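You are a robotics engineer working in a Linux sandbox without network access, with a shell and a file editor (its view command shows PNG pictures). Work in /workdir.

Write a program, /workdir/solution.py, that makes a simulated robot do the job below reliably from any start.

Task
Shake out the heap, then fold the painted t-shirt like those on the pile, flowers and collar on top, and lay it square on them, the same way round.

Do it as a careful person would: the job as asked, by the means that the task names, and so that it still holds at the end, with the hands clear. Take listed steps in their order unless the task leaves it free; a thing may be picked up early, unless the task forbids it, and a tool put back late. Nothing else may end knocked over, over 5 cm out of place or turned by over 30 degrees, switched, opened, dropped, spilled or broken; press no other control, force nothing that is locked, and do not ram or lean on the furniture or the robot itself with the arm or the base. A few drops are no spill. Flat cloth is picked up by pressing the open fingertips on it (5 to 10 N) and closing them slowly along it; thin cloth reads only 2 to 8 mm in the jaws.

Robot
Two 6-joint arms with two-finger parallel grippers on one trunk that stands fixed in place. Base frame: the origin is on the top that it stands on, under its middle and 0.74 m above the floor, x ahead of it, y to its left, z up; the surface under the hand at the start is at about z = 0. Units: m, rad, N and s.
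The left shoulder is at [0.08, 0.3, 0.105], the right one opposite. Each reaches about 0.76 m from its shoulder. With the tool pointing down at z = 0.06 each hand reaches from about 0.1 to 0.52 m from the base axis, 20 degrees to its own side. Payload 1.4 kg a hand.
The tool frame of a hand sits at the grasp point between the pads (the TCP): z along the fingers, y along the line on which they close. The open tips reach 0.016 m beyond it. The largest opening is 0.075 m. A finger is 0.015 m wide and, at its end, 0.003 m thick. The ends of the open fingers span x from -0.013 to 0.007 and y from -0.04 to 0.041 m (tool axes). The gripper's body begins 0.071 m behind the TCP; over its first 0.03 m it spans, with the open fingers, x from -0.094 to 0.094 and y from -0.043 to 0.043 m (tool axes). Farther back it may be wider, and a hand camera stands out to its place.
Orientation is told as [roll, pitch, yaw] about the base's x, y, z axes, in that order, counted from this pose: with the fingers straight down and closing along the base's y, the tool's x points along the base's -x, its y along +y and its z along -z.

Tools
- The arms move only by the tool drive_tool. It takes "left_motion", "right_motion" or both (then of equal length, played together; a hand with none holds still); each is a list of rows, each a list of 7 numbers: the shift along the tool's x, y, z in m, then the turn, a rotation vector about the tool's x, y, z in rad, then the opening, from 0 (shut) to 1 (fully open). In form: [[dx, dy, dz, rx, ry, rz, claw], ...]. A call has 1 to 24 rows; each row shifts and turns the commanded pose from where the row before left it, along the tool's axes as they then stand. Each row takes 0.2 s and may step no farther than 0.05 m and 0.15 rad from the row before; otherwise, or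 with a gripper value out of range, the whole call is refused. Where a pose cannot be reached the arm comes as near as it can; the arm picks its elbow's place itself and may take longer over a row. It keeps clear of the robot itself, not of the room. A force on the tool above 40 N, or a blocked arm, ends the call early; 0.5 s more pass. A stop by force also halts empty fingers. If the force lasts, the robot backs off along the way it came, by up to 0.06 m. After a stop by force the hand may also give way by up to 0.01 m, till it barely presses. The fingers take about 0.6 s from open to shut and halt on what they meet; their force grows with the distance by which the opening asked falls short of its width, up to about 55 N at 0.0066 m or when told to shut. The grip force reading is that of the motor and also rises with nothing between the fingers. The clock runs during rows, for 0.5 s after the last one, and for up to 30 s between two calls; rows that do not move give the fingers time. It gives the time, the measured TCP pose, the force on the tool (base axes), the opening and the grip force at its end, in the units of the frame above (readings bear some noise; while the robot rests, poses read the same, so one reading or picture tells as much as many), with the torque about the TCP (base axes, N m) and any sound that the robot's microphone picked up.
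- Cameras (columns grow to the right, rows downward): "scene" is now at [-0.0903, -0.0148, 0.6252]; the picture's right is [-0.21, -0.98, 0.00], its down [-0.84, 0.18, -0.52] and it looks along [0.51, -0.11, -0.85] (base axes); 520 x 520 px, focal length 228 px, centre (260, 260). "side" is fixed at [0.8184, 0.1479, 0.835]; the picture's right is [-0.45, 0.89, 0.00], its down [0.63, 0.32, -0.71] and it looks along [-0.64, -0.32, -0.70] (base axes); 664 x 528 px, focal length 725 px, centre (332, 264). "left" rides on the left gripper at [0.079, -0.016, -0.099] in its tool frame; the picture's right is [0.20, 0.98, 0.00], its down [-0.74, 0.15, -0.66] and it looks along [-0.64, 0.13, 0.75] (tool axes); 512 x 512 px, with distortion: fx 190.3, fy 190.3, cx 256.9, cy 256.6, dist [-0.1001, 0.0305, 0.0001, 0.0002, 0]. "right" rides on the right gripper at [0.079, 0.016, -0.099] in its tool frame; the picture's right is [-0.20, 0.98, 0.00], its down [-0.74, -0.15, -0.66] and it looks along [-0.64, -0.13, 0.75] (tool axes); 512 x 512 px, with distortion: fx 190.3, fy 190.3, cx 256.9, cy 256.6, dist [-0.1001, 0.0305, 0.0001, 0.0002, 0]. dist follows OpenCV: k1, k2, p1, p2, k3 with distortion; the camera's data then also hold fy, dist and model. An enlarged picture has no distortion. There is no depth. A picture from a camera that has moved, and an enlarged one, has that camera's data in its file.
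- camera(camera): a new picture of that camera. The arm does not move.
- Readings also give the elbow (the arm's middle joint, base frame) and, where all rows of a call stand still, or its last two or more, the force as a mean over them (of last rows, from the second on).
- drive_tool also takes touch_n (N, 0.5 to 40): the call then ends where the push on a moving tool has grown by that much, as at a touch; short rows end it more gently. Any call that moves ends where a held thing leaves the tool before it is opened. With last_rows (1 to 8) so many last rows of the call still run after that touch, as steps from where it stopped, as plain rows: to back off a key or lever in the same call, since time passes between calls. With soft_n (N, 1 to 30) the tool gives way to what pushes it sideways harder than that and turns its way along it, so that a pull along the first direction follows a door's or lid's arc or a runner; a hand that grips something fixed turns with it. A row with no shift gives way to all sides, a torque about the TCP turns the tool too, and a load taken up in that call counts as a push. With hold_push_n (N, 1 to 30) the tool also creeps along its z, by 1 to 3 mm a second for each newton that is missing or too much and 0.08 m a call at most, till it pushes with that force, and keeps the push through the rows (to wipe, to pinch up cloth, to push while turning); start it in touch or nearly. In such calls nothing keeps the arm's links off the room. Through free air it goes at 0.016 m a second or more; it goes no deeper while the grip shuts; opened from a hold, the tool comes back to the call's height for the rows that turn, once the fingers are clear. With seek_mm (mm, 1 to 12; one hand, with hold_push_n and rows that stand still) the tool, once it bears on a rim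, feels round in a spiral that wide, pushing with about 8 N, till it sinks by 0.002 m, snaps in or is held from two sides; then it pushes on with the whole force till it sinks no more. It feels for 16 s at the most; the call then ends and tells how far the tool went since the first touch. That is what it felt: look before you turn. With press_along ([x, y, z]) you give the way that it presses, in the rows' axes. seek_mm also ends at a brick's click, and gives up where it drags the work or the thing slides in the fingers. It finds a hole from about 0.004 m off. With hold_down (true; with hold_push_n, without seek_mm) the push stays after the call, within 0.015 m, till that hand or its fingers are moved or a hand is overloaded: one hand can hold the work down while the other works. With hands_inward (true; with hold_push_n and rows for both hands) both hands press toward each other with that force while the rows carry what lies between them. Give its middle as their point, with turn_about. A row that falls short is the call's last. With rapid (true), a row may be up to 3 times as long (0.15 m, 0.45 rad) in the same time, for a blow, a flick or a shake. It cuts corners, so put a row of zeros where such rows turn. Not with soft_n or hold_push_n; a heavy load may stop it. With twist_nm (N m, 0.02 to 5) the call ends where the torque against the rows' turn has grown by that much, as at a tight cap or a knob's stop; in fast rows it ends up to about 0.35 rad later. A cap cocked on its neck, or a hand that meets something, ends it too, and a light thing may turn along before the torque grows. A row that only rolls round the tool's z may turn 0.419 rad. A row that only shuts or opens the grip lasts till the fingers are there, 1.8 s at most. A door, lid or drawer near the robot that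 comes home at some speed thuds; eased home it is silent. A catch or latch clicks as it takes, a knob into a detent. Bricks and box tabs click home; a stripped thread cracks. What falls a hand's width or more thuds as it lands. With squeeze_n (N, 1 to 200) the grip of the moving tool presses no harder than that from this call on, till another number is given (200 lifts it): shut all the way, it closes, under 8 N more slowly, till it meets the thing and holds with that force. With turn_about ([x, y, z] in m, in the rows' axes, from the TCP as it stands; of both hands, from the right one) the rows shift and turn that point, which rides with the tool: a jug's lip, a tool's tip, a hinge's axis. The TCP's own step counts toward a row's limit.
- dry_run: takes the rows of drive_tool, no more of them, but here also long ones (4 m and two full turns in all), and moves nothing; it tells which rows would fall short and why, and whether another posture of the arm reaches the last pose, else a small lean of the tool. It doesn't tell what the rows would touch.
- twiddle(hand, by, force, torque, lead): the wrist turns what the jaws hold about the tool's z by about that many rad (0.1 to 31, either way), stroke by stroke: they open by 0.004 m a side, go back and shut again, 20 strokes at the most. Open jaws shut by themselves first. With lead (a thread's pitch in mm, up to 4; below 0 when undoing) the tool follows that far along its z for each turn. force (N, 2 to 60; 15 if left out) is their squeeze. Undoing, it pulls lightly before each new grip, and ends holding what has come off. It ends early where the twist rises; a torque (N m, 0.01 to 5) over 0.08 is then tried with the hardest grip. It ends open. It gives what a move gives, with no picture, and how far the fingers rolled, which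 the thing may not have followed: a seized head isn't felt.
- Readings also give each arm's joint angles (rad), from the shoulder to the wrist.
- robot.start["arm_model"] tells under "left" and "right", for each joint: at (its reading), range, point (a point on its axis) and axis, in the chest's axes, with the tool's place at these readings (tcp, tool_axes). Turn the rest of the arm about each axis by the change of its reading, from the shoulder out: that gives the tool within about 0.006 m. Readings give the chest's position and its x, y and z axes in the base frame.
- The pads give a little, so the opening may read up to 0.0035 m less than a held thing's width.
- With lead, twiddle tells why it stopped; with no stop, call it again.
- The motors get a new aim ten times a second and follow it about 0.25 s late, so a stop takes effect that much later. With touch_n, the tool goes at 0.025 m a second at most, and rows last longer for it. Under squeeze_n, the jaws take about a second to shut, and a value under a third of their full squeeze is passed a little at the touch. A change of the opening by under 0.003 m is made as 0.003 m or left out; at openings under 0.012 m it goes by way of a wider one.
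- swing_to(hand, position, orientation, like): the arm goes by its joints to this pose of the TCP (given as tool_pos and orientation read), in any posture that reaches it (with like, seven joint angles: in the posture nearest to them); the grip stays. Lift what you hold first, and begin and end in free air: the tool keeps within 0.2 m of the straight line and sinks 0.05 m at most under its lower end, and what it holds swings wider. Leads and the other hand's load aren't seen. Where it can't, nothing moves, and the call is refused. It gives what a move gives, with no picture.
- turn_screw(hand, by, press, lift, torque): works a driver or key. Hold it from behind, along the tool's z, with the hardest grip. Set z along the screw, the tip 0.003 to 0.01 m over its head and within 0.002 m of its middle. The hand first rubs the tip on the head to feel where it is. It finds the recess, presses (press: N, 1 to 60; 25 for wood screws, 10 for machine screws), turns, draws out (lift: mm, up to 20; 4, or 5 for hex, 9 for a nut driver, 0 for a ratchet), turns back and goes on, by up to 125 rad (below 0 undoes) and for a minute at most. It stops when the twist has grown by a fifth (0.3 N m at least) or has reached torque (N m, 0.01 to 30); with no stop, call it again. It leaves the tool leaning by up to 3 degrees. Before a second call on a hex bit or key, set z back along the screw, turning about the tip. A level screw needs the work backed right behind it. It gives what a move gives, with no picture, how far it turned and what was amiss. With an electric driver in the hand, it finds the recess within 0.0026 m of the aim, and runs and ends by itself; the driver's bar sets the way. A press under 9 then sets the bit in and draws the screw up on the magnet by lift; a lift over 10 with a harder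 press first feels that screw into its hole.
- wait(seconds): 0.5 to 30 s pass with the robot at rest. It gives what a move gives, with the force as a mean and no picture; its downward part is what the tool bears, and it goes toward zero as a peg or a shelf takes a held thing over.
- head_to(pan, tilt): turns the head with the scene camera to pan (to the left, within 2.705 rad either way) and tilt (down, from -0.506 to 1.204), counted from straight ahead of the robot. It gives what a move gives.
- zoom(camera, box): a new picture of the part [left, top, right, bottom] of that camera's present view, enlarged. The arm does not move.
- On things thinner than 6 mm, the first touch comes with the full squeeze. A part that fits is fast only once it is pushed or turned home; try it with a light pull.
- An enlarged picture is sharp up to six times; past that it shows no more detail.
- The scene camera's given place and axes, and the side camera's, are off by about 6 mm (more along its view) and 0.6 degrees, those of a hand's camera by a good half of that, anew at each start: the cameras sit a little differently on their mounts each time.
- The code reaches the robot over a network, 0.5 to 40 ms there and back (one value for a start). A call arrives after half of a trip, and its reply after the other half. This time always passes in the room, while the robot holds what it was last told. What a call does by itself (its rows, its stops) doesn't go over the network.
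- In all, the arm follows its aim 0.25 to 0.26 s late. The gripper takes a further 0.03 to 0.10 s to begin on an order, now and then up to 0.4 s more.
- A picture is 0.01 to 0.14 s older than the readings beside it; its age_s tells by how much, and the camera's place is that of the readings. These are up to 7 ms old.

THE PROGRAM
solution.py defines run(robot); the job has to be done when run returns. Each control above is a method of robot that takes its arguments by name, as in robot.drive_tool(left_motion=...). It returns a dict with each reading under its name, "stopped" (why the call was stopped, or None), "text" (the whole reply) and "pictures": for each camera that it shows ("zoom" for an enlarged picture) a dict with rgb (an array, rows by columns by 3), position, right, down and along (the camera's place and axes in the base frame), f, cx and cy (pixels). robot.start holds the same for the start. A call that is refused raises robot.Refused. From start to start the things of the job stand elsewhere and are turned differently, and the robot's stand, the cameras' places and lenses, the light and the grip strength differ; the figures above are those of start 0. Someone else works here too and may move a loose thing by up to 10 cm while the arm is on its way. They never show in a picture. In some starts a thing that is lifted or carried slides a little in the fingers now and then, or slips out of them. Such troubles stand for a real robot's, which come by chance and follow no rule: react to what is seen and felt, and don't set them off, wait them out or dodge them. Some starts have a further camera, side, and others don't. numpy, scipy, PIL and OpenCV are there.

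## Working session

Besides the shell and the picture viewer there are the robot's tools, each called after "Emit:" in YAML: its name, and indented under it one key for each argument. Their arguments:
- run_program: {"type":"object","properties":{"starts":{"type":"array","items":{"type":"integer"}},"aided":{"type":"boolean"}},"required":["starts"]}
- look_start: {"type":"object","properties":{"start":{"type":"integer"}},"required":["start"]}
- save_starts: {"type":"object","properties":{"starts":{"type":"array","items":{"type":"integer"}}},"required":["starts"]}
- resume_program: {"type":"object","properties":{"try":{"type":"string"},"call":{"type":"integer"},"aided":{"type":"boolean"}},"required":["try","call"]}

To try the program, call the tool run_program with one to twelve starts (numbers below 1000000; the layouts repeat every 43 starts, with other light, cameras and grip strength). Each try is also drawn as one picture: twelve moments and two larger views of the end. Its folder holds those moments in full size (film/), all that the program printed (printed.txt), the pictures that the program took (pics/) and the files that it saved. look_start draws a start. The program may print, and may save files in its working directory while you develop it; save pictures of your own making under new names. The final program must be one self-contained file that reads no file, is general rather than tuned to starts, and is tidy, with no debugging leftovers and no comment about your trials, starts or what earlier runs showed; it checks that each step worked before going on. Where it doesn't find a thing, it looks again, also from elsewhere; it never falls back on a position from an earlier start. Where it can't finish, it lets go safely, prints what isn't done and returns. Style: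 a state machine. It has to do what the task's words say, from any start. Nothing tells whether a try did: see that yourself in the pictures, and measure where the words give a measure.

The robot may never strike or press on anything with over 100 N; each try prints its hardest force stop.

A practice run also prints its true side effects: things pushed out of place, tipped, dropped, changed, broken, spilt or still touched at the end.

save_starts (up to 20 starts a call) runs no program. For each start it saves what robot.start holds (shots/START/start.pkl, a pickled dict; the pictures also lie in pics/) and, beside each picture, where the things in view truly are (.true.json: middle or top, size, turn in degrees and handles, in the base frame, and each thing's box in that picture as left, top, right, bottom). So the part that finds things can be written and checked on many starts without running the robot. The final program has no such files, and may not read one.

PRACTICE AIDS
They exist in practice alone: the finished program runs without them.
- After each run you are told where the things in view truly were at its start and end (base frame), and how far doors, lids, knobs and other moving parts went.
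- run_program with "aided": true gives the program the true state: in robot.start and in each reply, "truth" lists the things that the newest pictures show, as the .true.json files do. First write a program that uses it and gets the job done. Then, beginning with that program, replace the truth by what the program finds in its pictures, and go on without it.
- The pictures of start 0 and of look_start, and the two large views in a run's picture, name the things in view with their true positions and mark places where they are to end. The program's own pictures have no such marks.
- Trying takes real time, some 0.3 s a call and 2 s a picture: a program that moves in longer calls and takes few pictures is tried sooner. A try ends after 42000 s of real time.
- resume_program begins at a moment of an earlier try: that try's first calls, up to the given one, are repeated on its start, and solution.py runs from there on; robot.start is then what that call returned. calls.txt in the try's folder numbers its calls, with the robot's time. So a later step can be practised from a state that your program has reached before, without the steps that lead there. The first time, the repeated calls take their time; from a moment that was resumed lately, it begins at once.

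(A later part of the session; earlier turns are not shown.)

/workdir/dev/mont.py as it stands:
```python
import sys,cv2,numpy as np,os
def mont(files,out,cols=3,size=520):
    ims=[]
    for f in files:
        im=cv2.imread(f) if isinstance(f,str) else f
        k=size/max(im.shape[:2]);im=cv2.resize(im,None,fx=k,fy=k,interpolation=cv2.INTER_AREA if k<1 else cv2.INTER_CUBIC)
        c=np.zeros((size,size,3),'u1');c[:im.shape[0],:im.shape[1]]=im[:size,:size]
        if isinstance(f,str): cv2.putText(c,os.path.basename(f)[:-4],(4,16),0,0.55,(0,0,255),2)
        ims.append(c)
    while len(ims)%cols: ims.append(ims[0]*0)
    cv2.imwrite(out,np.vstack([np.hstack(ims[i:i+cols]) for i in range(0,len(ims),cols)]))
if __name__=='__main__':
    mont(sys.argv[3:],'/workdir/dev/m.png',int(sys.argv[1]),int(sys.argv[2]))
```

Emit:
run_program:
  starts: [37,20,7,15,23,38,41,17,18,2,29,13]
  aided: true

```text
start 37: the program crashed; ended at 259 s after 168 calls; force stops 0; side effects: none; picture: runs/101_start37/film.png
truly, at the start (base frame, m): painted t-shirt middle [0.194, -0.014, 0.028], its own corners (two of the hem, then the upper outer ends) [[0.202, 0.051, 0.002], [0.12, 0.01, 0.002], [0.098, -0.024, 0.001], [0.268, 0.042, 0.001]], the middle of its top edge [0.188, -0.115, 0.002], 20% lying open; folded blue t-shirt middle [0.471, -0.156, 0.031], turned 120.0 degrees; folded blue t-shirt middle [0.469, -0.164, 0.01], turned 118.0 degrees
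truly, at the end (base frame, m): painted t-shirt middle [0.222, -0.019, 0.007], its own corners (two of the hem, then the upper outer ends) [[0.193, -0.239, 0.009], [0.366, -0.207, 0.042], [0.442, 0.123, 0.001], [0.134, 0.082, 0.015]], the middle of its top edge [0.183, 0.171, 0.002], 81% lying open; folded blue t-shirt middle [0.471, -0.156, 0.031], turned 120.0 degrees; folded blue t-shirt middle [0.469, -0.164, 0.01], turned 118.0 degrees
Traceback (most recent call last):
  File "solution.py", line 2179, in run
    raise RuntimeError('practice build: stops here on purpose')
RuntimeError: practice build: stops here on purpose

start 20: the program crashed; ended at 326 s after 205 calls; force stops 0; side effects: none; picture: runs/101_start20/film.png
truly, at the start (base frame, m): painted t-shirt middle [0.203, -0.036, 0.027], its own corners (two of the hem, then the upper outer ends) [[0.213, -0.04, 0.001], [0.174, 0.004, 0.001], [0.147, 0.034, 0.002], [0.263, -0.105, 0.001]], the middle of its top edge [0.191, 0.071, 0.003], 25% lying open; folded blue t-shirt middle [0.506, -0.16, 0.031], turned 131.0 degrees; folded blue t-shirt middle [0.506, -0.168, 0.01], turned 129.0 degrees
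truly, at the end (base frame, m): painted t-shirt middle [0.52, -0.15, 0.055], its own corners (two of the hem, then the upper outer ends) [[0.497, -0.22, 0.046], [0.452, -0.165, 0.051], [0.464, -0.134, 0.067], [0.52, -0.279, 0.042]], the middle of its top edge [0.409, -0.203, 0.044], 30% lying open; folded blue t-shirt middle [0.506, -0.16, 0.031], turned 131.0 degrees; folded blue t-shirt middle [0.506, -0.168, 0.01], turned 129.0 degrees
Traceback (most recent call last):
  File "solution.py", line 2179, in run
    raise RuntimeError('practice build: stops here on purpose')
RuntimeError: practice build: stops here on purpose

start 7: the program crashed; ended at 270 s after 185 calls; force stops 0; side effects: none; picture: runs/101_start7/film.png
truly, at the start (base frame, m): painted t-shirt middle [0.254, -0.009, 0.027], its own corners (two of the hem, then the upper outer ends) [[0.245, -0.003, 0.001], [0.27, -0.056, 0.001], [0.286, -0.092, 0.002], [0.216, 0.075, 0.001]], the middle of its top edge [0.234, -0.114, 0.003], 24% lying open; folded blue t-shirt middle [0.487, -0.223, 0.031], turned 110.0 degrees; folded blue t-shirt middle [0.484, -0.231, 0.01], turned 108.0 degrees
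truly, at the end (base frame, m): painted t-shirt middle [0.497, -0.224, 0.05], its own corners (two of the hem, then the upper outer ends) [[0.5, -0.266, 0.055], [0.451, -0.178, 0.046], [0.367, -0.202, 0.029], [0.441, -0.283, 0.043]], the middle of its top edge [0.395, -0.304, 0.019], 37% lying open; folded blue t-shirt middle [0.494, -0.233, 0.01], turned 109.0 degrees; folded blue t-shirt middle [0.499, -0.225, 0.031], turned 112.0 degrees
Traceback (most recent call last):
  File "solution.py", line 2179, in run
    raise RuntimeError('practice build: stops here on purpose')
RuntimeError: practice build: stops here on purpose

start 15: the program crashed; ended at 211 s after 152 calls; force stops 0; side effects: none; picture: runs/101_start15/film.png
truly, at the start (base frame, m): painted t-shirt middle [0.253, -0.031, 0.028], its own corners (two of the hem, then the upper outer ends) [[0.208, -0.078, 0.002], [0.298, -0.094, 0.002], [0.336, -0.08, 0.001], [0.16, -0.031, 0.001]], the middle of its top edge [0.319, 0.047, 0.002], 20% lying open; folded blue t-shirt middle [0.512, -0.183, 0.031], turned 121.0 degrees; folded blue t-shirt middle [0.51, -0.191, 0.01], turned 118.0 degrees
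truly, at the end (base frame, m): painted t-shirt middle [0.231, -0.079, 0.01], its own corners (two of the hem, then the upper outer ends) [[0.448, -0.116, 0.013], [0.309, 0.144, 0.002], [0.106, 0.102, 0.012], [0.299, -0.27, 0.019]], the middle of its top edge [0.231, -0.056, 0.01], 61% lying open; folded blue t-shirt middle [0.51, -0.191, 0.01], turned 118.0 degrees; folded blue t-shirt middle [0.512, -0.183, 0.031], turned 121.0 degrees
Traceback (most recent call last):
  File "solution.py", line 2179, in run
    raise RuntimeError('practice build: stops here on purpose')
RuntimeError: practice build: stops here on purpose

start 23: the program crashed; ended at 242 s after 165 calls; force stops 0; side effects: none; picture: runs/101_start23/film.png
truly, at the start (base frame, m): painted t-shirt middle [0.247, -0.033, 0.027], its own corners (two of the hem, then the upper outer ends) [[0.241, -0.042, 0.001], [0.293, -0.014, 0.001], [0.329, 0.003, 0.002], [0.165, -0.074, 0.001]], the middle of its top edge [0.353, -0.048, 0.003], 24% lying open; folded blue t-shirt middle [0.534, -0.173, 0.031], turned 129.0 degrees; folded blue t-shirt middle [0.533, -0.181, 0.01], turned 127.0 degrees
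truly, at the end (base frame, m): painted t-shirt middle [0.188, -0.024, 0.01], its own corners (two of the hem, then the upper outer ends) [[0.363, -0.058, 0.005], [0.246, -0.28, 0.004], [0.296, -0.012, 0.001], [0.189, 0.171, 0.002]], the middle of its top edge [0.101, 0.111, 0.002], 51% lying open; folded blue t-shirt middle [0.534, -0.173, 0.031], turned 129.0 degrees; folded blue t-shirt middle [0.533, -0.181, 0.01], turned 127.0 degrees
Traceback (most recent call last):
  File "solution.py", line 2179, in run
    raise RuntimeError('practice build: stops here on purpose')
RuntimeError: practice build: stops here on purpose

start 38: the program crashed; ended at 338 s after 198 calls; force stops 0; side effects: none; picture: runs/101_start38/film.png
truly, at the start (base frame, m): painted t-shirt middle [0.248, -0.034, 0.027], its own corners (two of the hem, then the upper outer ends) [[0.243, -0.044, 0.001], [0.292, -0.011, 0.001], [0.326, 0.01, 0.002], [0.17, -0.083, 0.001]], the middle of its top edge [0.355, -0.039, 0.003], 25% lying open; folded blue t-shirt middle [0.573, -0.227, 0.031], turned 133.0 degrees; folded blue t-shirt middle [0.573, -0.235, 0.01], turned 130.0 degrees
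truly, at the end (base frame, m): painted t-shirt middle [0.579, -0.209, 0.055], its own corners (two of the hem, then the upper outer ends) [[0.57, -0.293, 0.051], [0.528, -0.241, 0.055], [0.509, -0.188, 0.065], [0.575, -0.309, 0.046]], the middle of its top edge [0.467, -0.256, 0.043], 30% lying open; folded blue t-shirt middle [0.573, -0.227, 0.031], turned 133.0 degrees; folded blue t-shirt middle [0.573, -0.235, 0.01], turned 130.0 degrees
Traceback (most recent call last):
  File "solution.py", line 2179, in run
    raise RuntimeError('practice build: stops here on purpose')
RuntimeError: practice build: stops here on purpose

start 41: the program crashed; ended at 329 s after 186 calls; force stops 0; side effects: none; picture: runs/101_start41/film.png
truly, at the start (base frame, m): painted t-shirt middle [0.361, -0.192, 0.028], its own corners (two of the hem, then the upper outer ends) [[0.317, -0.144, 0.002], [0.296, -0.233, 0.002], [0.308, -0.272, 0.001], [0.367, -0.099, 0.001]], the middle of its top edge [0.435, -0.262, 0.002], 20% lying open; folded blue t-shirt middle [0.658, -0.341, 0.031], turned 142.0 degrees; folded blue t-shirt middle [0.659, -0.349, 0.01], turned 139.0 degrees
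truly, at the end (base frame, m): painted t-shirt middle [0.654, -0.315, 0.053], its own corners (two of the hem, then the upper outer ends) [[0.657, -0.362, 0.05], [0.608, -0.331, 0.048], [0.581, -0.333, 0.053], [0.661, -0.454, 0.047]], the middle of its top edge [0.569, -0.422, 0.038], 33% lying open; folded blue t-shirt middle [0.658, -0.341, 0.031], turned 142.0 degrees; folded blue t-shirt middle [0.659, -0.349, 0.01], turned 139.0 degrees
Traceback (most recent call last):
  File "solution.py", line 2179, in run
    raise RuntimeError('practice build: stops here on purpose')
RuntimeError: practice build: stops here on purpose

start 17: the program crashed; ended at 303 s after 190 calls; force stops 0; side effects: none; picture: runs/101_start17/film.png
truly, at the start (base frame, m): painted t-shirt middle [0.187, -0.034, 0.028], its own corners (two of the hem, then the upper outer ends) [[0.171, -0.098, 0.002], [0.257, -0.067, 0.002], [0.283, -0.036, 0.001], [0.106, -0.08, 0.001]], the middle of its top edge [0.206, 0.066, 0.002], 20% lying open; folded blue t-shirt middle [0.49, -0.306, 0.031], turned 134.0 degrees; folded blue t-shirt middle [0.49, -0.314, 0.01], turned 131.0 degrees
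truly, at the end (base frame, m): painted t-shirt middle [0.496, -0.289, 0.054], its own corners (two of the hem, then the upper outer ends) [[0.537, -0.403, 0.04], [0.459, -0.341, 0.055], [0.436, -0.276, 0.067], [0.477, -0.401, 0.051]], the middle of its top edge [0.386, -0.353, 0.043], 32% lying open; folded blue t-shirt middle [0.485, -0.303, 0.031], turned 132.0 degrees; folded blue t-shirt middle [0.491, -0.314, 0.01], turned 131.0 degrees
Traceback (most recent call last):
  File "solution.py", line 2179, in run
    raise RuntimeError('practice build: stops here on purpose')
RuntimeError: practice build: stops here on purpose

start 18: the program crashed; ended at 336 s after 214 calls; force stops 0; side effects: none; picture: runs/101_start18/film.png
truly, at the start (base frame, m): painted t-shirt middle [0.246, -0.032, 0.027], its own corners (two of the hem, then the upper outer ends) [[0.24, -0.04, 0.001], [0.294, -0.017, 0.001], [0.331, -0.002, 0.002], [0.162, -0.066, 0.001]], the middle of its top edge [0.351, -0.055, 0.003], 24% lying open; folded blue t-shirt middle [0.604, -0.247, 0.031], turned 135.0 degrees; folded blue t-shirt middle [0.605, -0.255, 0.01], turned 133.0 degrees
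truly, at the end (base frame, m): painted t-shirt middle [0.613, -0.211, 0.057], its own corners (two of the hem, then the upper outer ends) [[0.594, -0.245, 0.05], [0.57, -0.219, 0.048], [0.572, -0.225, 0.066], [0.569, -0.299, 0.045]], the middle of its top edge [0.508, -0.289, 0.043], 27% lying open; folded blue t-shirt middle [0.604, -0.247, 0.031], turned 135.0 degrees; folded blue t-shirt middle [0.605, -0.255, 0.01], turned 133.0 degrees
Traceback (most recent call last):
  File "solution.py", line 2179, in run
    raise RuntimeError('practice build: stops here on purpose')
RuntimeError: practice build: stops here on purpose

start 2: the program crashed; ended at 238 s after 161 calls; force stops 0; side effects: painted tee is still touched; picture: runs/101_start2/film.png
truly, at the start (base frame, m): painted t-shirt middle [0.194, 0.111, 0.028], its own corners (two of the hem, then the upper outer ends) [[0.149, 0.063, 0.002], [0.24, 0.049, 0.002], [0.278, 0.064, 0.001], [0.101, 0.109, 0.001]], the middle of its top edge [0.258, 0.19, 0.002], 20% lying open; folded blue t-shirt middle [0.542, 0.139, 0.031], turned 162.0 degrees; folded blue t-shirt middle [0.546, 0.131, 0.01], turned 159.0 degrees; pink painted ornament middle [0.412, -0.405, 0.56], turned -110.0 degrees
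truly, at the end (base frame, m): painted t-shirt middle [0.185, 0.213, 0.006], its own corners (two of the hem, then the upper outer ends) [[0.159, -0.047, 0.003], [0.295, 0.192, 0.015], [0.086, 0.417, -0.065], [0.357, 0.101, 0.001]], the middle of its top edge [0.271, 0.345, 0.002], 55% lying open; folded blue t-shirt middle [0.542, 0.139, 0.031], turned 162.0 degrees; folded blue t-shirt middle [0.546, 0.131, 0.01], turned 159.0 degrees
Traceback (most recent call last):
  File "solution.py", line 2179, in run
    raise RuntimeError('practice build: stops here on purpose')
RuntimeError: practice build: stops here on purpose

start 29: the program crashed; ended at 371 s after 211 calls; force stops 0; side effects: none; picture: runs/101_start29/film.png
truly, at the start (base frame, m): painted t-shirt middle [0.213, 0.117, 0.028], its own corners (two of the hem, then the upper outer ends) [[0.278, 0.119, 0.002], [0.225, 0.193, 0.002], [0.188, 0.21, 0.001], [0.28, 0.052, 0.001]], the middle of its top edge [0.111, 0.107, 0.002], 20% lying open; folded blue t-shirt middle [0.548, 0.177, 0.031], turned 161.0 degrees; folded blue t-shirt middle [0.552, 0.169, 0.01], turned 158.0 degrees
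truly, at the end (base frame, m): painted t-shirt middle [0.558, 0.171, 0.052], its own corners (two of the hem, then the upper outer ends) [[0.549, 0.134, 0.048], [0.491, 0.148, 0.051], [0.538, 0.114, 0.063], [0.551, 0.129, 0.049]], the middle of its top edge [0.553, 0.044, 0.024], 31% lying open; folded blue t-shirt middle [0.549, 0.178, 0.031], turned 161.0 degrees; folded blue t-shirt middle [0.553, 0.17, 0.01], turned 158.0 degrees; teal painted ornament middle [0.522, -0.405, 0.59], turned 180.0 degrees
Traceback (most recent call last):
  File "solution.py", line 2179, in run
    raise RuntimeError('practice build: stops here on purpose')
RuntimeError: practice build: stops here on purpose

start 13: the program crashed; ended at 280 s after 160 calls; force stops 0; side effects: none; picture: runs/101_start13/film.png
truly, at the start (base frame, m): painted t-shirt middle [0.14, 0.08, 0.028], its own corners (two of the hem, then the upper outer ends) [[0.201, 0.058, 0.002], [0.179, 0.147, 0.002], [0.15, 0.176, 0.001], [0.178, -0.005, 0.001]], the middle of its top edge [0.042, 0.108, 0.002], 20% lying open; folded blue t-shirt middle [0.378, 0.366, 0.031], turned -151.0 degrees; folded blue t-shirt middle [0.386, 0.364, 0.01], turned -153.0 degrees
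truly, at the end (base frame, m): painted t-shirt middle [0.306, -0.16, 0.018], its own corners (two of the hem, then the upper outer ends) [[0.385, -0.183, 0.011], [0.334, -0.227, 0.008], [0.312, -0.216, 0.024], [0.41, -0.18, 0.016]], the middle of its top edge [0.305, -0.16, 0.037], 21% lying open; folded blue t-shirt middle [0.378, 0.366, 0.031], turned -151.0 degrees; folded blue t-shirt middle [0.386, 0.364, 0.01], turned -153.0 degrees
Traceback (most recent call last):
  File "solution.py", line 2179, in run
    raise RuntimeError('practice build: stops here on purpose')
RuntimeError: practice build: stops here on purpose
```

```bash
cd /workdir/runs; for s in 37 20 7 15 23 38 41 17 18 2 29 13; do echo "=== $s"; grep -E "^(STATE|SETBACK|BOX|CHECK|OWN|Traceback)" 101_start$s/log.txt | awk '/^STATE judge/{next} /^STATE/{printf "%s(%s) ", $2, $NF; next} {print "\n   " $0}'; echo; done
```

```text
=== 37
survey(11) take_corner(131) shake_out(375) lay_across(971) spread(1564) rehang(1564) take_corner(1564) shake_out(1748) lay_across(2196) spread(2594) rehang(2594) take_corner(2594) shake_out(2730) lay_across(3199) spread(3685) 
=== 20
survey(13) take_corner(112) shake_out(360) lay_across(980) take_corner(1532) shake_out(1673) lay_across(2132) spread(2539) rehang(2539) take_corner(2539) shake_out(2652) lay_across(3160) spread(3555) fold_side(3991) 
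   BOX [ 0.233 -0.016] 9.0 [0.191 0.421 0.944 0.012]
fold_half(4240) 
   SETBACK the arms have no clear way
recover(4246) 
   BOX [ 0.233 -0.015] 9.0 [0.191 0.421 0.941 0.012]
fold_half(4253) 
   BOX [ 0.249 -0.192] -180.0 [0.187 0.219 0.917 0.015]
stack(4688) inspect(5319) 
   OWN corners [[84, -120, 56], [101, 87, 52], [-61, 117, 55], [-93, -111, 62]] neck [31, 101, 44] hem,cuffs [[-39, 46, 46], [32, 44, 51], [47, 15, 67], [-99, 68, 42]] top 0.086 est [-2, 1, 0]

   CHECK off [ 4. -4. -4.  8.] bulge [ 8. 10. 15.  5.] [ 0.4  0.6  0.9 -0.3  0.7  1.1  0.3] REDO

=== 7
survey(15) take_corner(133) shake_out(386) lay_across(1051) spread(1589) rehang(1589) lay_across(1731) spread(2088) fold_side(2531) 
   BOX [0.252 0.021] 10.0 [0.193 0.414 0.935 0.001]
fold_half(2854) 
   BOX [ 0.299 -0.198] -147.0 [0.178 0.214 0.847 0.015]
stack(3531) inspect(4267) 
   OWN corners [[81, -101, 45], [132, 106, 14], [-115, 122, 30], [-91, -101, 47]] neck [-34, 126, 19] hem,cuffs [[-38, 14, 55], [62, 27, 46], [71, 114, 29], [-32, 76, 43]] top 0.092 est [-4, 7, 0]

   CHECK off [23.  5. 10. 10.] bulge [18. 18.  8.  3.] [ 1.1  1.5  1.  -0.   0.8  1.6  0.8] REDO

=== 15
survey(18) take_corner(127) shake_out(646) lay_across(1259) take_corner(1763) shake_out(1909) lay_across(2315) spread(2702) rehang(2702) take_corner(2702) shake_out(2849) lay_across(3292) 
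=== 23
survey(18) take_corner(125) shake_out(342) lay_across(955) spread(1525) rehang(1525) take_corner(1525) shake_out(1643) lay_across(2157) spread(2530) take_corner(2979) shake_out(3177) lay_across(3628) 
=== 38
survey(12) take_corner(113) shake_out(350) lay_across(1036) spread(1576) rehang(1576) lay_across(1704) spread(2072) spread(2689) spread(3121) fold_side(3618) 
   BOX [ 0.275 -0.018] 12.0 [0.182 0.425 0.953 0.009]
fold_half(3913) 
   BOX [ 0.308 -0.207] -173.0 [0.178 0.217 0.933 0.007]
stack(4395) inspect(5165) 
   OWN corners [[84, -119, 60], [126, 62, 37], [-61, 115, 53], [-89, -97, 44]] neck [51, 97, 43] hem,cuffs [[-46, 47, 51], [20, 42, 55], [72, 20, 65], [-61, 54, 46]] top 0.094 est [0, 3, 0]

   CHECK off [10. -7. -6.  8.] bulge [18. 13. 14.  3.] [0.5 0.9 1.  0.1 0.8 2.  0.4] REDO

=== 41
survey(15) take_corner(230) shake_out(456) lay_across(945) spread(1399) rehang(1399) lay_across(1531) spread(1904) spread(2316) fold_side(2910) 
   BOX [ 0.248 -0.021] 10.0 [0.205 0.426 0.9   0.015]
fold_half(3233) 
   SETBACK the arms have no clear way
recover(3237) 
   BOX [ 0.248 -0.021] 10.0 [0.205 0.426 0.9   0.015]
fold_half(3243) 
   BOX [ 0.279 -0.228] -177.0 [0.188 0.206 0.829 0.031]
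stack(3807) inspect(4480) 
   OWN corners [[-66, -128, 57], [111, -113, 56], [130, 76, 15], [-61, 112, 65]] neck [20, 119, 38] hem,cuffs [[-12, 17, 50], [46, 23, 48], [66, 41, 53], [-72, 87, 47]] top 0.088 est [0, 9, 0]

   CHECK off [ 26.   2. -14.  14.] bulge [18. 10.  8.  3.] [ 1.3  0.9  1.  -0.1  0.7  3.1  0.3] REDO

=== 17
survey(16) take_corner(129) shake_out(398) lay_across(944) spread(1440) rehang(1440) take_corner(1440) shake_out(1572) lay_across(2026) spread(2438) fold_side(2935) 
   BOX [ 0.236 -0.02 ] 11.0 [0.178 0.421 0.953 0.002]
fold_half(3501) 
   BOX [ 0.262 -0.204] -175.0 [0.172 0.219 0.901 0.009]
stack(4078) inspect(4853) 
   OWN corners [[82, -113, 63], [117, 76, 50], [-74, 108, 69], [-95, -98, 58]] neck [29, 107, 43] hem,cuffs [[-109, 28, 40], [-11, 45, 55], [53, 18, 67], [-67, 72, 51]] top 0.086 est [-3, 4, 0]

   CHECK off [15. -4. -5. 13.] bulge [23. 13. 10.  5.] [ 0.7  1.   1.3 -0.2  0.7  1.5  0.4] REDO

=== 18
survey(15) take_corner(125) shake_out(335) lay_across(941) spread(1478) rehang(1478) lay_across(1619) spread(2048) rehang(2048) take_corner(2048) shake_out(2201) lay_across(2568) spread(2954) spread(3381) fold_side(3827) 
   BOX [ 0.268 -0.003] 13.0 [0.185 0.423 0.963 0.001]
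fold_half(4097) 
   BOX [ 0.307 -0.195] -175.0 [0.181 0.209 0.946 0.03 ]
stack(4568) inspect(5175) 
   OWN corners [[96, -112, 59], [94, 88, 44], [-51, 116, 58], [-57, -126, 45]] neck [38, 98, 43] hem,cuffs [[8, 6, 50], [44, 4, 48], [38, 7, 66], [-12, 62, 45]] top 0.1 est [-2, 4, 0]

   CHECK off [ 16.  -3. -22.  22.] bulge [ 8. 10.  8.  8.] [1.1 0.9 0.5 0.3 0.9 2.1 0.4] REDO

=== 2
survey(16) take_corner(153) shake_out(474) 
   SETBACK the shirt's tail is out of reach
recover(836) take_corner(986) shake_out(1200) lay_across(1597) spread(2004) rehang(2004) take_corner(2004) shake_out(2207) lay_across(2598) spread(3170) rehang(3170) take_corner(3170) shake_out(3416) lay_across(3885) 
=== 29
survey(18) take_corner(116) shake_out(368) lay_across(813) take_corner(1293) shake_out(1439) lay_across(1812) take_corner(2166) shake_out(2304) lay_across(2723) spread(3144) spread(3564) fold_side(4264) 
   BOX [0.271 0.011] 17.0 [0.194 0.427 0.94  0.003]
fold_half(4511) 
   BOX [ 0.342 -0.21 ] -180.0 [0.193 0.22  0.892 0.026]
stack(4991) inspect(5447) 
   OWN corners [[97, -94, 57], [39, 154, 45], [-130, 100, 16], [-83, -109, 63]] neck [-47, 125, 24] hem,cuffs [[-14, 42, 48], [45, 47, 51], [-10, 64, 63], [-18, 46, 49]] top 0.075 est [4, 5, 0]

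   CHECK off [13.  5. 10. -2.] bulge [10. 27.  3.  8.] [0.6 1.  1.2 0.2 0.7 1.9 0.7] REDO

=== 13
survey(18) take_corner(128) shake_out(367) lay_across(859) spread(1315) rehang(1315) take_corner(1315) shake_out(1443) lay_across(1824) spread(2327) fold_side(3041) 
   BOX [0.284 0.038] 11.0 [0.185 0.426 0.946 0.004]
fold_half(3376) 
   SETBACK the arms have no clear way
recover(3382) 
   BOX [0.284 0.038] 11.0 [0.185 0.426 0.947 0.004]
fold_half(3387) 
   BOX [ 0.315 -0.151] -143.0 [0.172 0.188 0.955 0.008]
```

```bash
cd /workdir/dev; cat z.py; cat packets.sh; ls ../runs/101_start38/*.jpg; F=""; for s in 20 7 38 41 17 18 29; do F="$F $(ls ../runs/101_start$s/k*_top.jpg | tail -2) $(ls ../runs/101_start$s/k*_inspect.jpg|tail -1) $(ls ../runs/101_start$s/k*_relief.jpg | tail -1)"; done; python3 z.py 4 330 $(echo $F | cut -d' ' -f1-16); cp m.png m1.png; python3 z.py 4 330 $(echo $F | cut -d' ' -f17-28); cp m.png m2.png
```

```text
"""usage: z.py cols size files  (pkl -> close-up of the shirt, jpg as it is)"""
import sys,pickle,cv2,numpy as np
from mont import mont
ims=[]
for f in sys.argv[3:]:
    if not f.endswith('.pkl'): ims.append(f);continue
    d=pickle.load(open(f,'rb'));im=d['pic']['rgb'][...,::-1]
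    b=cv2.morphologyEx((im[...,0].astype(int)-im[...,2]>45).astype('u1'),cv2.MORPH_OPEN,np.ones((3,3)))
    n,l,st,c=cv2.connectedComponentsWithStats(b);x,y,w,h,_=st[1+st[1:,4].argmax()];r=max(w,h)//2+12;cx,cy=x+w//2,y+h//2
    im=im[max(cy-r,0):cy+r,max(cx-r,0):cx+r]
    im=np.ascontiguousarray(np.clip(im*1.35,0,255).astype('u1'));cv2.putText(im,f.split('/')[-2].replace('start','s')+' '+f.split('/')[-1][1:4],(3,12),0,r/500+0.1,(0,0,255),1)
    ims.append(im)
mont(ims,'m.png',int(sys.argv[1]),int(sys.argv[2]))
#!/bin/bash
# kept looks right after fold_half
cd /workdir/runs; for f in "$@"; do awk -v d=${f%/log.txt} '/^STATE fold_half/{a=1} /^SETBACK/{a=0} a&&/^KEEP.*judge/{print d"/"$2;a=0}' $f; done
../runs/101_start38/k001_judge.jpg
../runs/101_start38/k002_shake_out.jpg
../runs/101_start38/k003_judge.jpg
../runs/101_start38/k004_judge.jpg
../runs/101_start38/k005_judge.jpg
../runs/101_start38/k006_judge.jpg
../runs/101_start38/k007_judge.jpg
../runs/101_start38/k008_judge.jpg
../runs/101_start38/k009_top.jpg
../runs/101_start38/k010_judge.jpg
../runs/101_start38/k011_top.jpg
../runs/101_start38/k012_carry.jpg
../runs/101_start38/k013_carry.jpg
../runs/101_start38/k014_inspect.jpg
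../runs/101_start38/k015_relief.jpg
```

View /workdir/dev/m1.png

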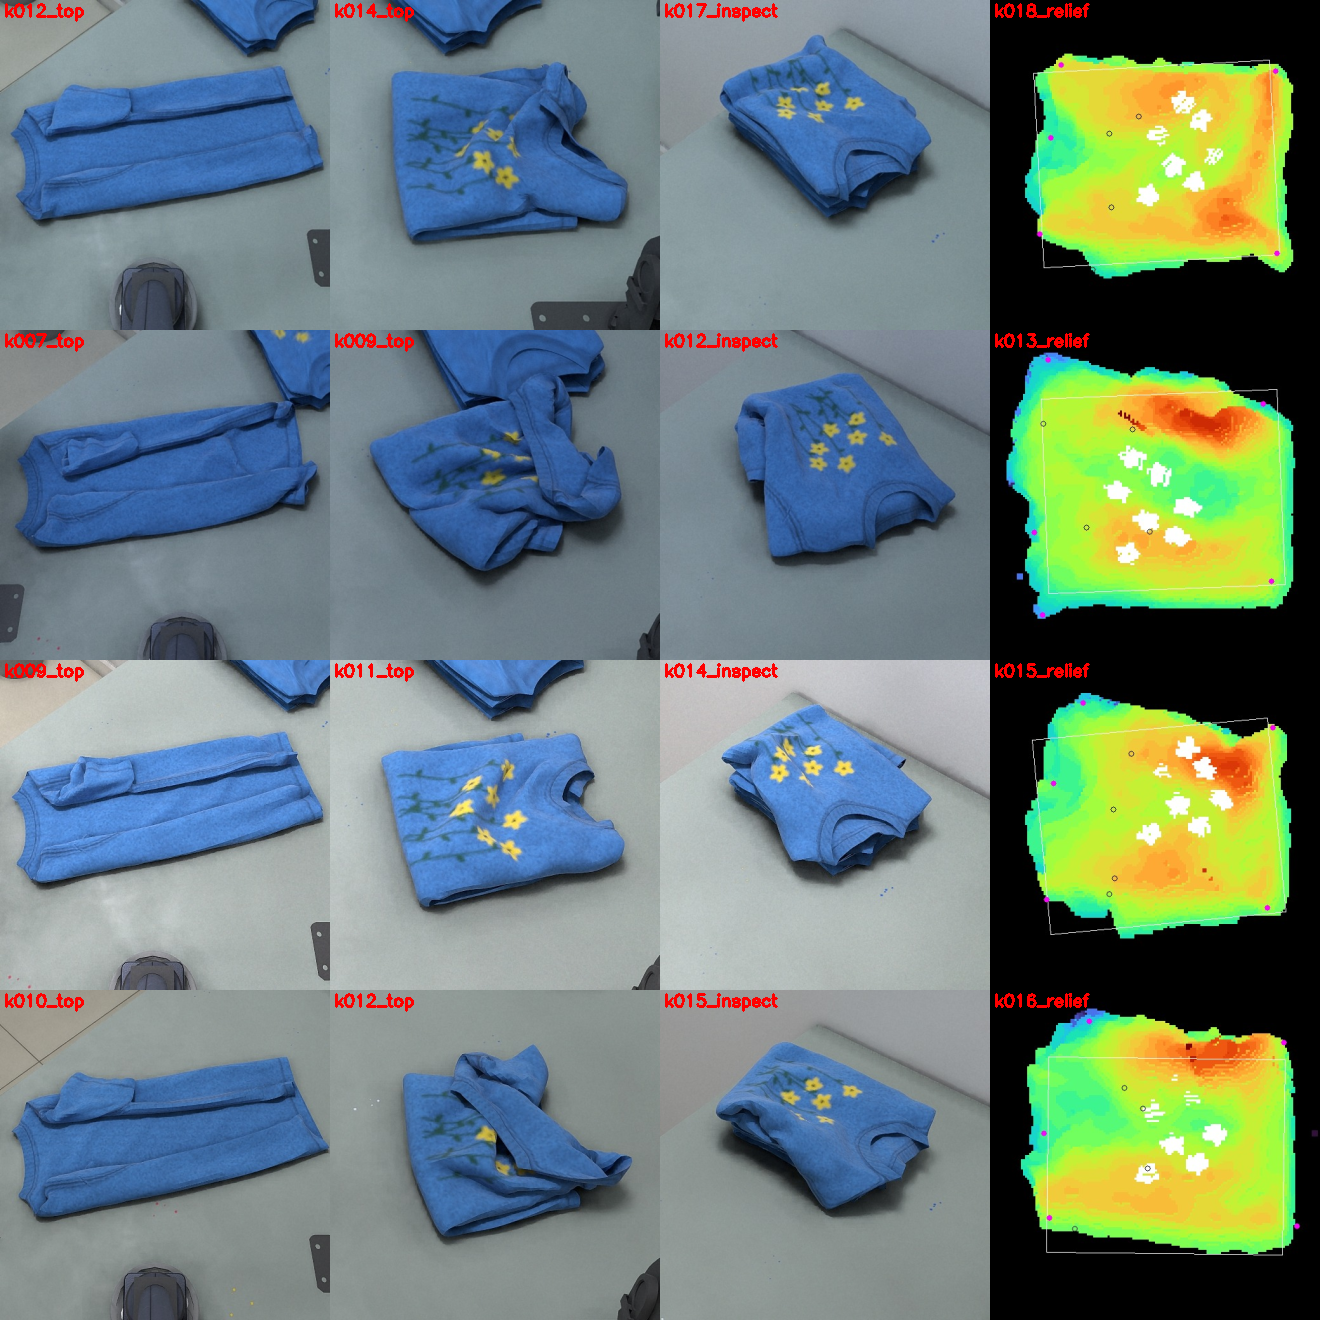

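View /workdir/dev/m2.png

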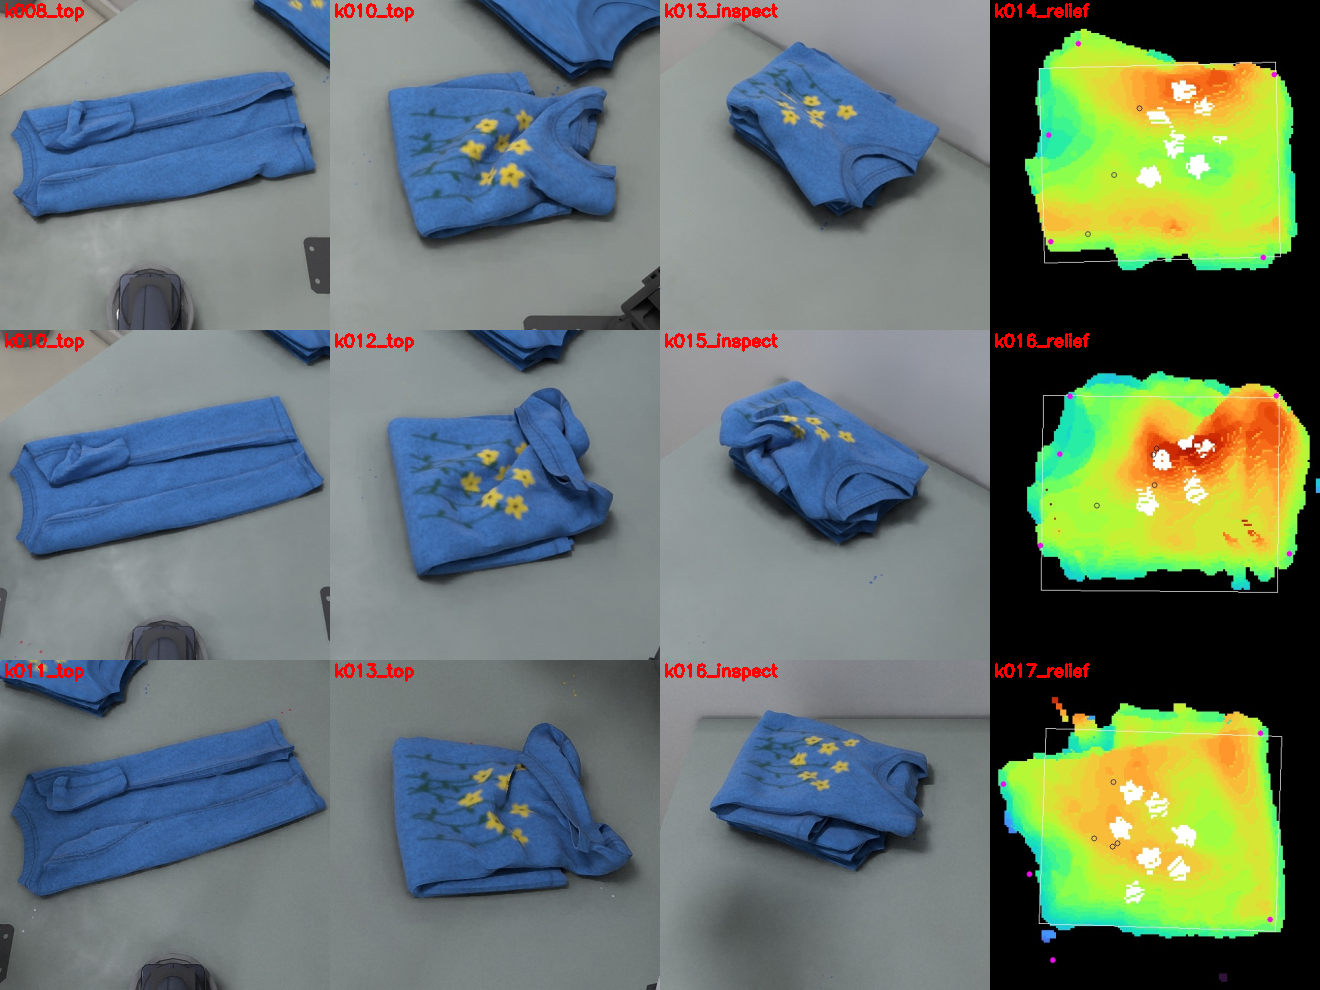

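```bash
cd /workdir/runs; ls | sed 's/_start.*//' | sort -u | tail -22 | tr '\n' ' '; for s in 20 7 38 41 17 18 29 13; do echo "=== $s"; awk '/^STATE fold_half/{a=1;next} /^STATE/{a=0} a' 101_start$s/log.txt | grep -E "LANDING|PINCH|SETBACK|faults" | cut -c1-260; done
```

```text
079 080 081 082 083 084 085 086 087 088 089 090 091 092 093 094 095 096 097 098 099 101 === 20
  LANDING left x 0.072 closing [-0.7   0.72  0.  ] collar dir [ 0.6   0.79 -0.14] fingers [ 0.13 -0.52 -0.84]
  LANDING right x -0.078 closing [0.41 0.91 0.  ] collar dir [-0.78  0.33  0.52] fingers [-0.04  0.78 -0.63]
PINCH {'left': (array([0.28 , 0.148]), array([-0.01,  0.31, -1.53])), 'right': (array([0.13 , 0.138]), array([-0.01,  0.1 ,  1.68]))}
  faults [0.048, 0.061, 0.021, 0.019, 0.019] {'left': array([0.28, 0.15, 0.06]), 'right': array([0.13, 0.14, 0.06])}
SETBACK the arms have no clear way
  LANDING left x 0.071 closing [-0.7   0.72  0.  ] collar dir [ 0.6   0.79 -0.14] fingers [ 0.12 -0.52 -0.85]
  LANDING right x -0.075 closing [0.41 0.91 0.  ] collar dir [-0.8   0.29  0.53] fingers [-0.08  0.77 -0.63]
PINCH {'left': (array([0.28 , 0.144]), array([-0.01,  0.31, -1.54])), 'right': (array([0.134, 0.132]), array([-0.01,  0.1 ,  1.67]))}
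  faults [0.059, 0.011, 0.009, 0.009, 0.046] {'left': array([0.28, 0.14, 0.06]), 'right': array([0.13, 0.13, 0.06])}
=== 7
  LANDING left x 0.075 closing [-0.56  0.83  0.  ] collar dir [ 0.96 -0.12 -0.26] fingers [-0.29 -0.84 -0.46]
  LANDING right x -0.066 closing [-0.81 -0.58  0.  ] collar dir [ 0.06  0.76 -0.65] fingers [-0.26 -0.32 -0.91]
PINCH {'left': (array([0.296, 0.198]), array([-0.04,  0.1 , -1.19])), 'right': (array([0.158, 0.168]), array([ 0.23, -0.35, -0.97]))}
=== 38
  LANDING left x 0.067 closing [-0.7   0.72  0.  ] collar dir [ 0.69  0.55 -0.48] fingers [-0.05 -0.69 -0.72]
  LANDING right x -0.074 closing [-0.27  0.96  0.  ] collar dir [-0.69  0.58  0.43] fingers [ 0.23  0.77 -0.59]
PINCH {'left': (array([0.306, 0.162]), array([-0.01,  0.1 , -1.49])), 'right': (array([0.168, 0.132]), array([0.07, 0.08, 0.84]))}
=== 41
  LANDING left x 0.074 closing [-0.7   0.72  0.  ] collar dir [ 0.66  0.65 -0.37] fingers [-0.11 -0.58 -0.81]
  LANDING right x -0.088 closing [-0.27  0.96  0.  ] collar dir [-0.68  0.63  0.36] fingers [ 0.11  0.58 -0.81]
PINCH {'left': (array([0.294, 0.144]), array([-0.01,  0.21, -1.54])), 'right': (array([0.132, 0.128]), array([ 0.  , -0.  ,  0.95]))}
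  faults [0.078, 0.099, 0.02, 0.019, 0.019] {'left': array([0.29, 0.14, 0.06]), 'right': array([0.13, 0.13, 0.06])}
SETBACK the arms have no clear way
  LANDING left x 0.084 closing [ 0.81 -0.58  0.  ] collar dir [ 0.73  0.66 -0.17] fingers [-0.13 -0.46 -0.88]
  LANDING right x -0.073 closing [-0.97  0.25  0.  ] collar dir [-0.43  0.89 -0.12] fingers [ 0.03  0.33 -0.94]
PINCH {'left': (array([0.306, 0.13 ]), array([0.05, 0.31, 1.4 ])), 'right': (array([0.146, 0.134]), array([ 0.42, -0.05, -0.11]))}
=== 17
  LANDING left x 0.06 closing [-0.81  0.58  0.  ] collar dir [ 0.8   0.52 -0.31] fingers [-0.14 -0.59 -0.79]
  LANDING right x -0.065 closing [0.41 0.91 0.  ] collar dir [-0.84  0.31  0.45] fingers [ 0.06  0.78 -0.62]
PINCH {'left': (array([0.264, 0.158]), array([ 0.04,  0.21, -1.75])), 'right': (array([0.142, 0.132]), array([-0.01,  0.21,  1.62]))}
=== 18
  LANDING left x 0.066 closing [-0.81  0.58  0.  ] collar dir [ 0.78  0.5  -0.37] fingers [-0.11 -0.6  -0.79]
  LANDING right x -0.076 closing [-0.1  1.   0. ] collar dir [-0.63  0.59  0.5 ] fingers [ 0.27  0.79 -0.56]
PINCH {'left': (array([0.294, 0.178]), array([ 0.01,  0.1 , -1.66])), 'right': (array([0.156, 0.142]), array([0.11, 0.18, 1.02]))}
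=== 29
  LANDING left x 0.073 closing [-0.81  0.58  0.  ] collar dir [ 0.76 -0.03 -0.65] fingers [-0.51 -0.75 -0.42]
  LANDING right x -0.08 closing [0.25 0.97 0.  ] collar dir [-0.69  0.72 -0.05] fingers [-0.05 -0.16 -0.99]
PINCH {'left': (array([0.292, 0.196]), array([ 0.01,  0.1 , -1.66])), 'right': (array([0.144, 0.156]), array([0.02, 0.1 , 1.35]))}
=== 13
  LANDING left x 0.057 closing [0.97 0.25 0.  ] collar dir [ 0.68  0.55 -0.49] fingers [-0.1  -0.47 -0.88]
  LANDING right x -0.061 closing [-1.    0.08  0.  ] collar dir [-0.35  0.88 -0.31] fingers [ 0.18  0.42 -0.89]
PINCH {'left': (array([0.31 , 0.204]), array([-0.08, -0.07,  0.76])), 'right': (array([0.192, 0.19 ]), array([ 0.59, -0.22, -0.32]))}
  faults [0.029, 0.074, 0.029, 0.015, 0.015] {'left': array([0.31, 0.2 , 0.06]), 'right': array([0.19, 0.19, 0.06])}
SETBACK the arms have no clear way
  LANDING left x -0.064 closing [ 0.58 -0.81  0.  ] collar dir [-0.65  0.53 -0.54] fingers [ 0.11 -0.51 -0.85]
  LANDING right x 0.068 closing [-0.7   0.72  0.  ] collar dir [0.31 0.82 0.48] fingers [ 0.45  0.67 -0.58]
PINCH {'left': (array([0.19 , 0.184]), array([ 0.01, -0.21,  1.6 ])), 'right': (array([0.322, 0.2  ]), array([0.62, 0.07, 0.1 ]))}
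```

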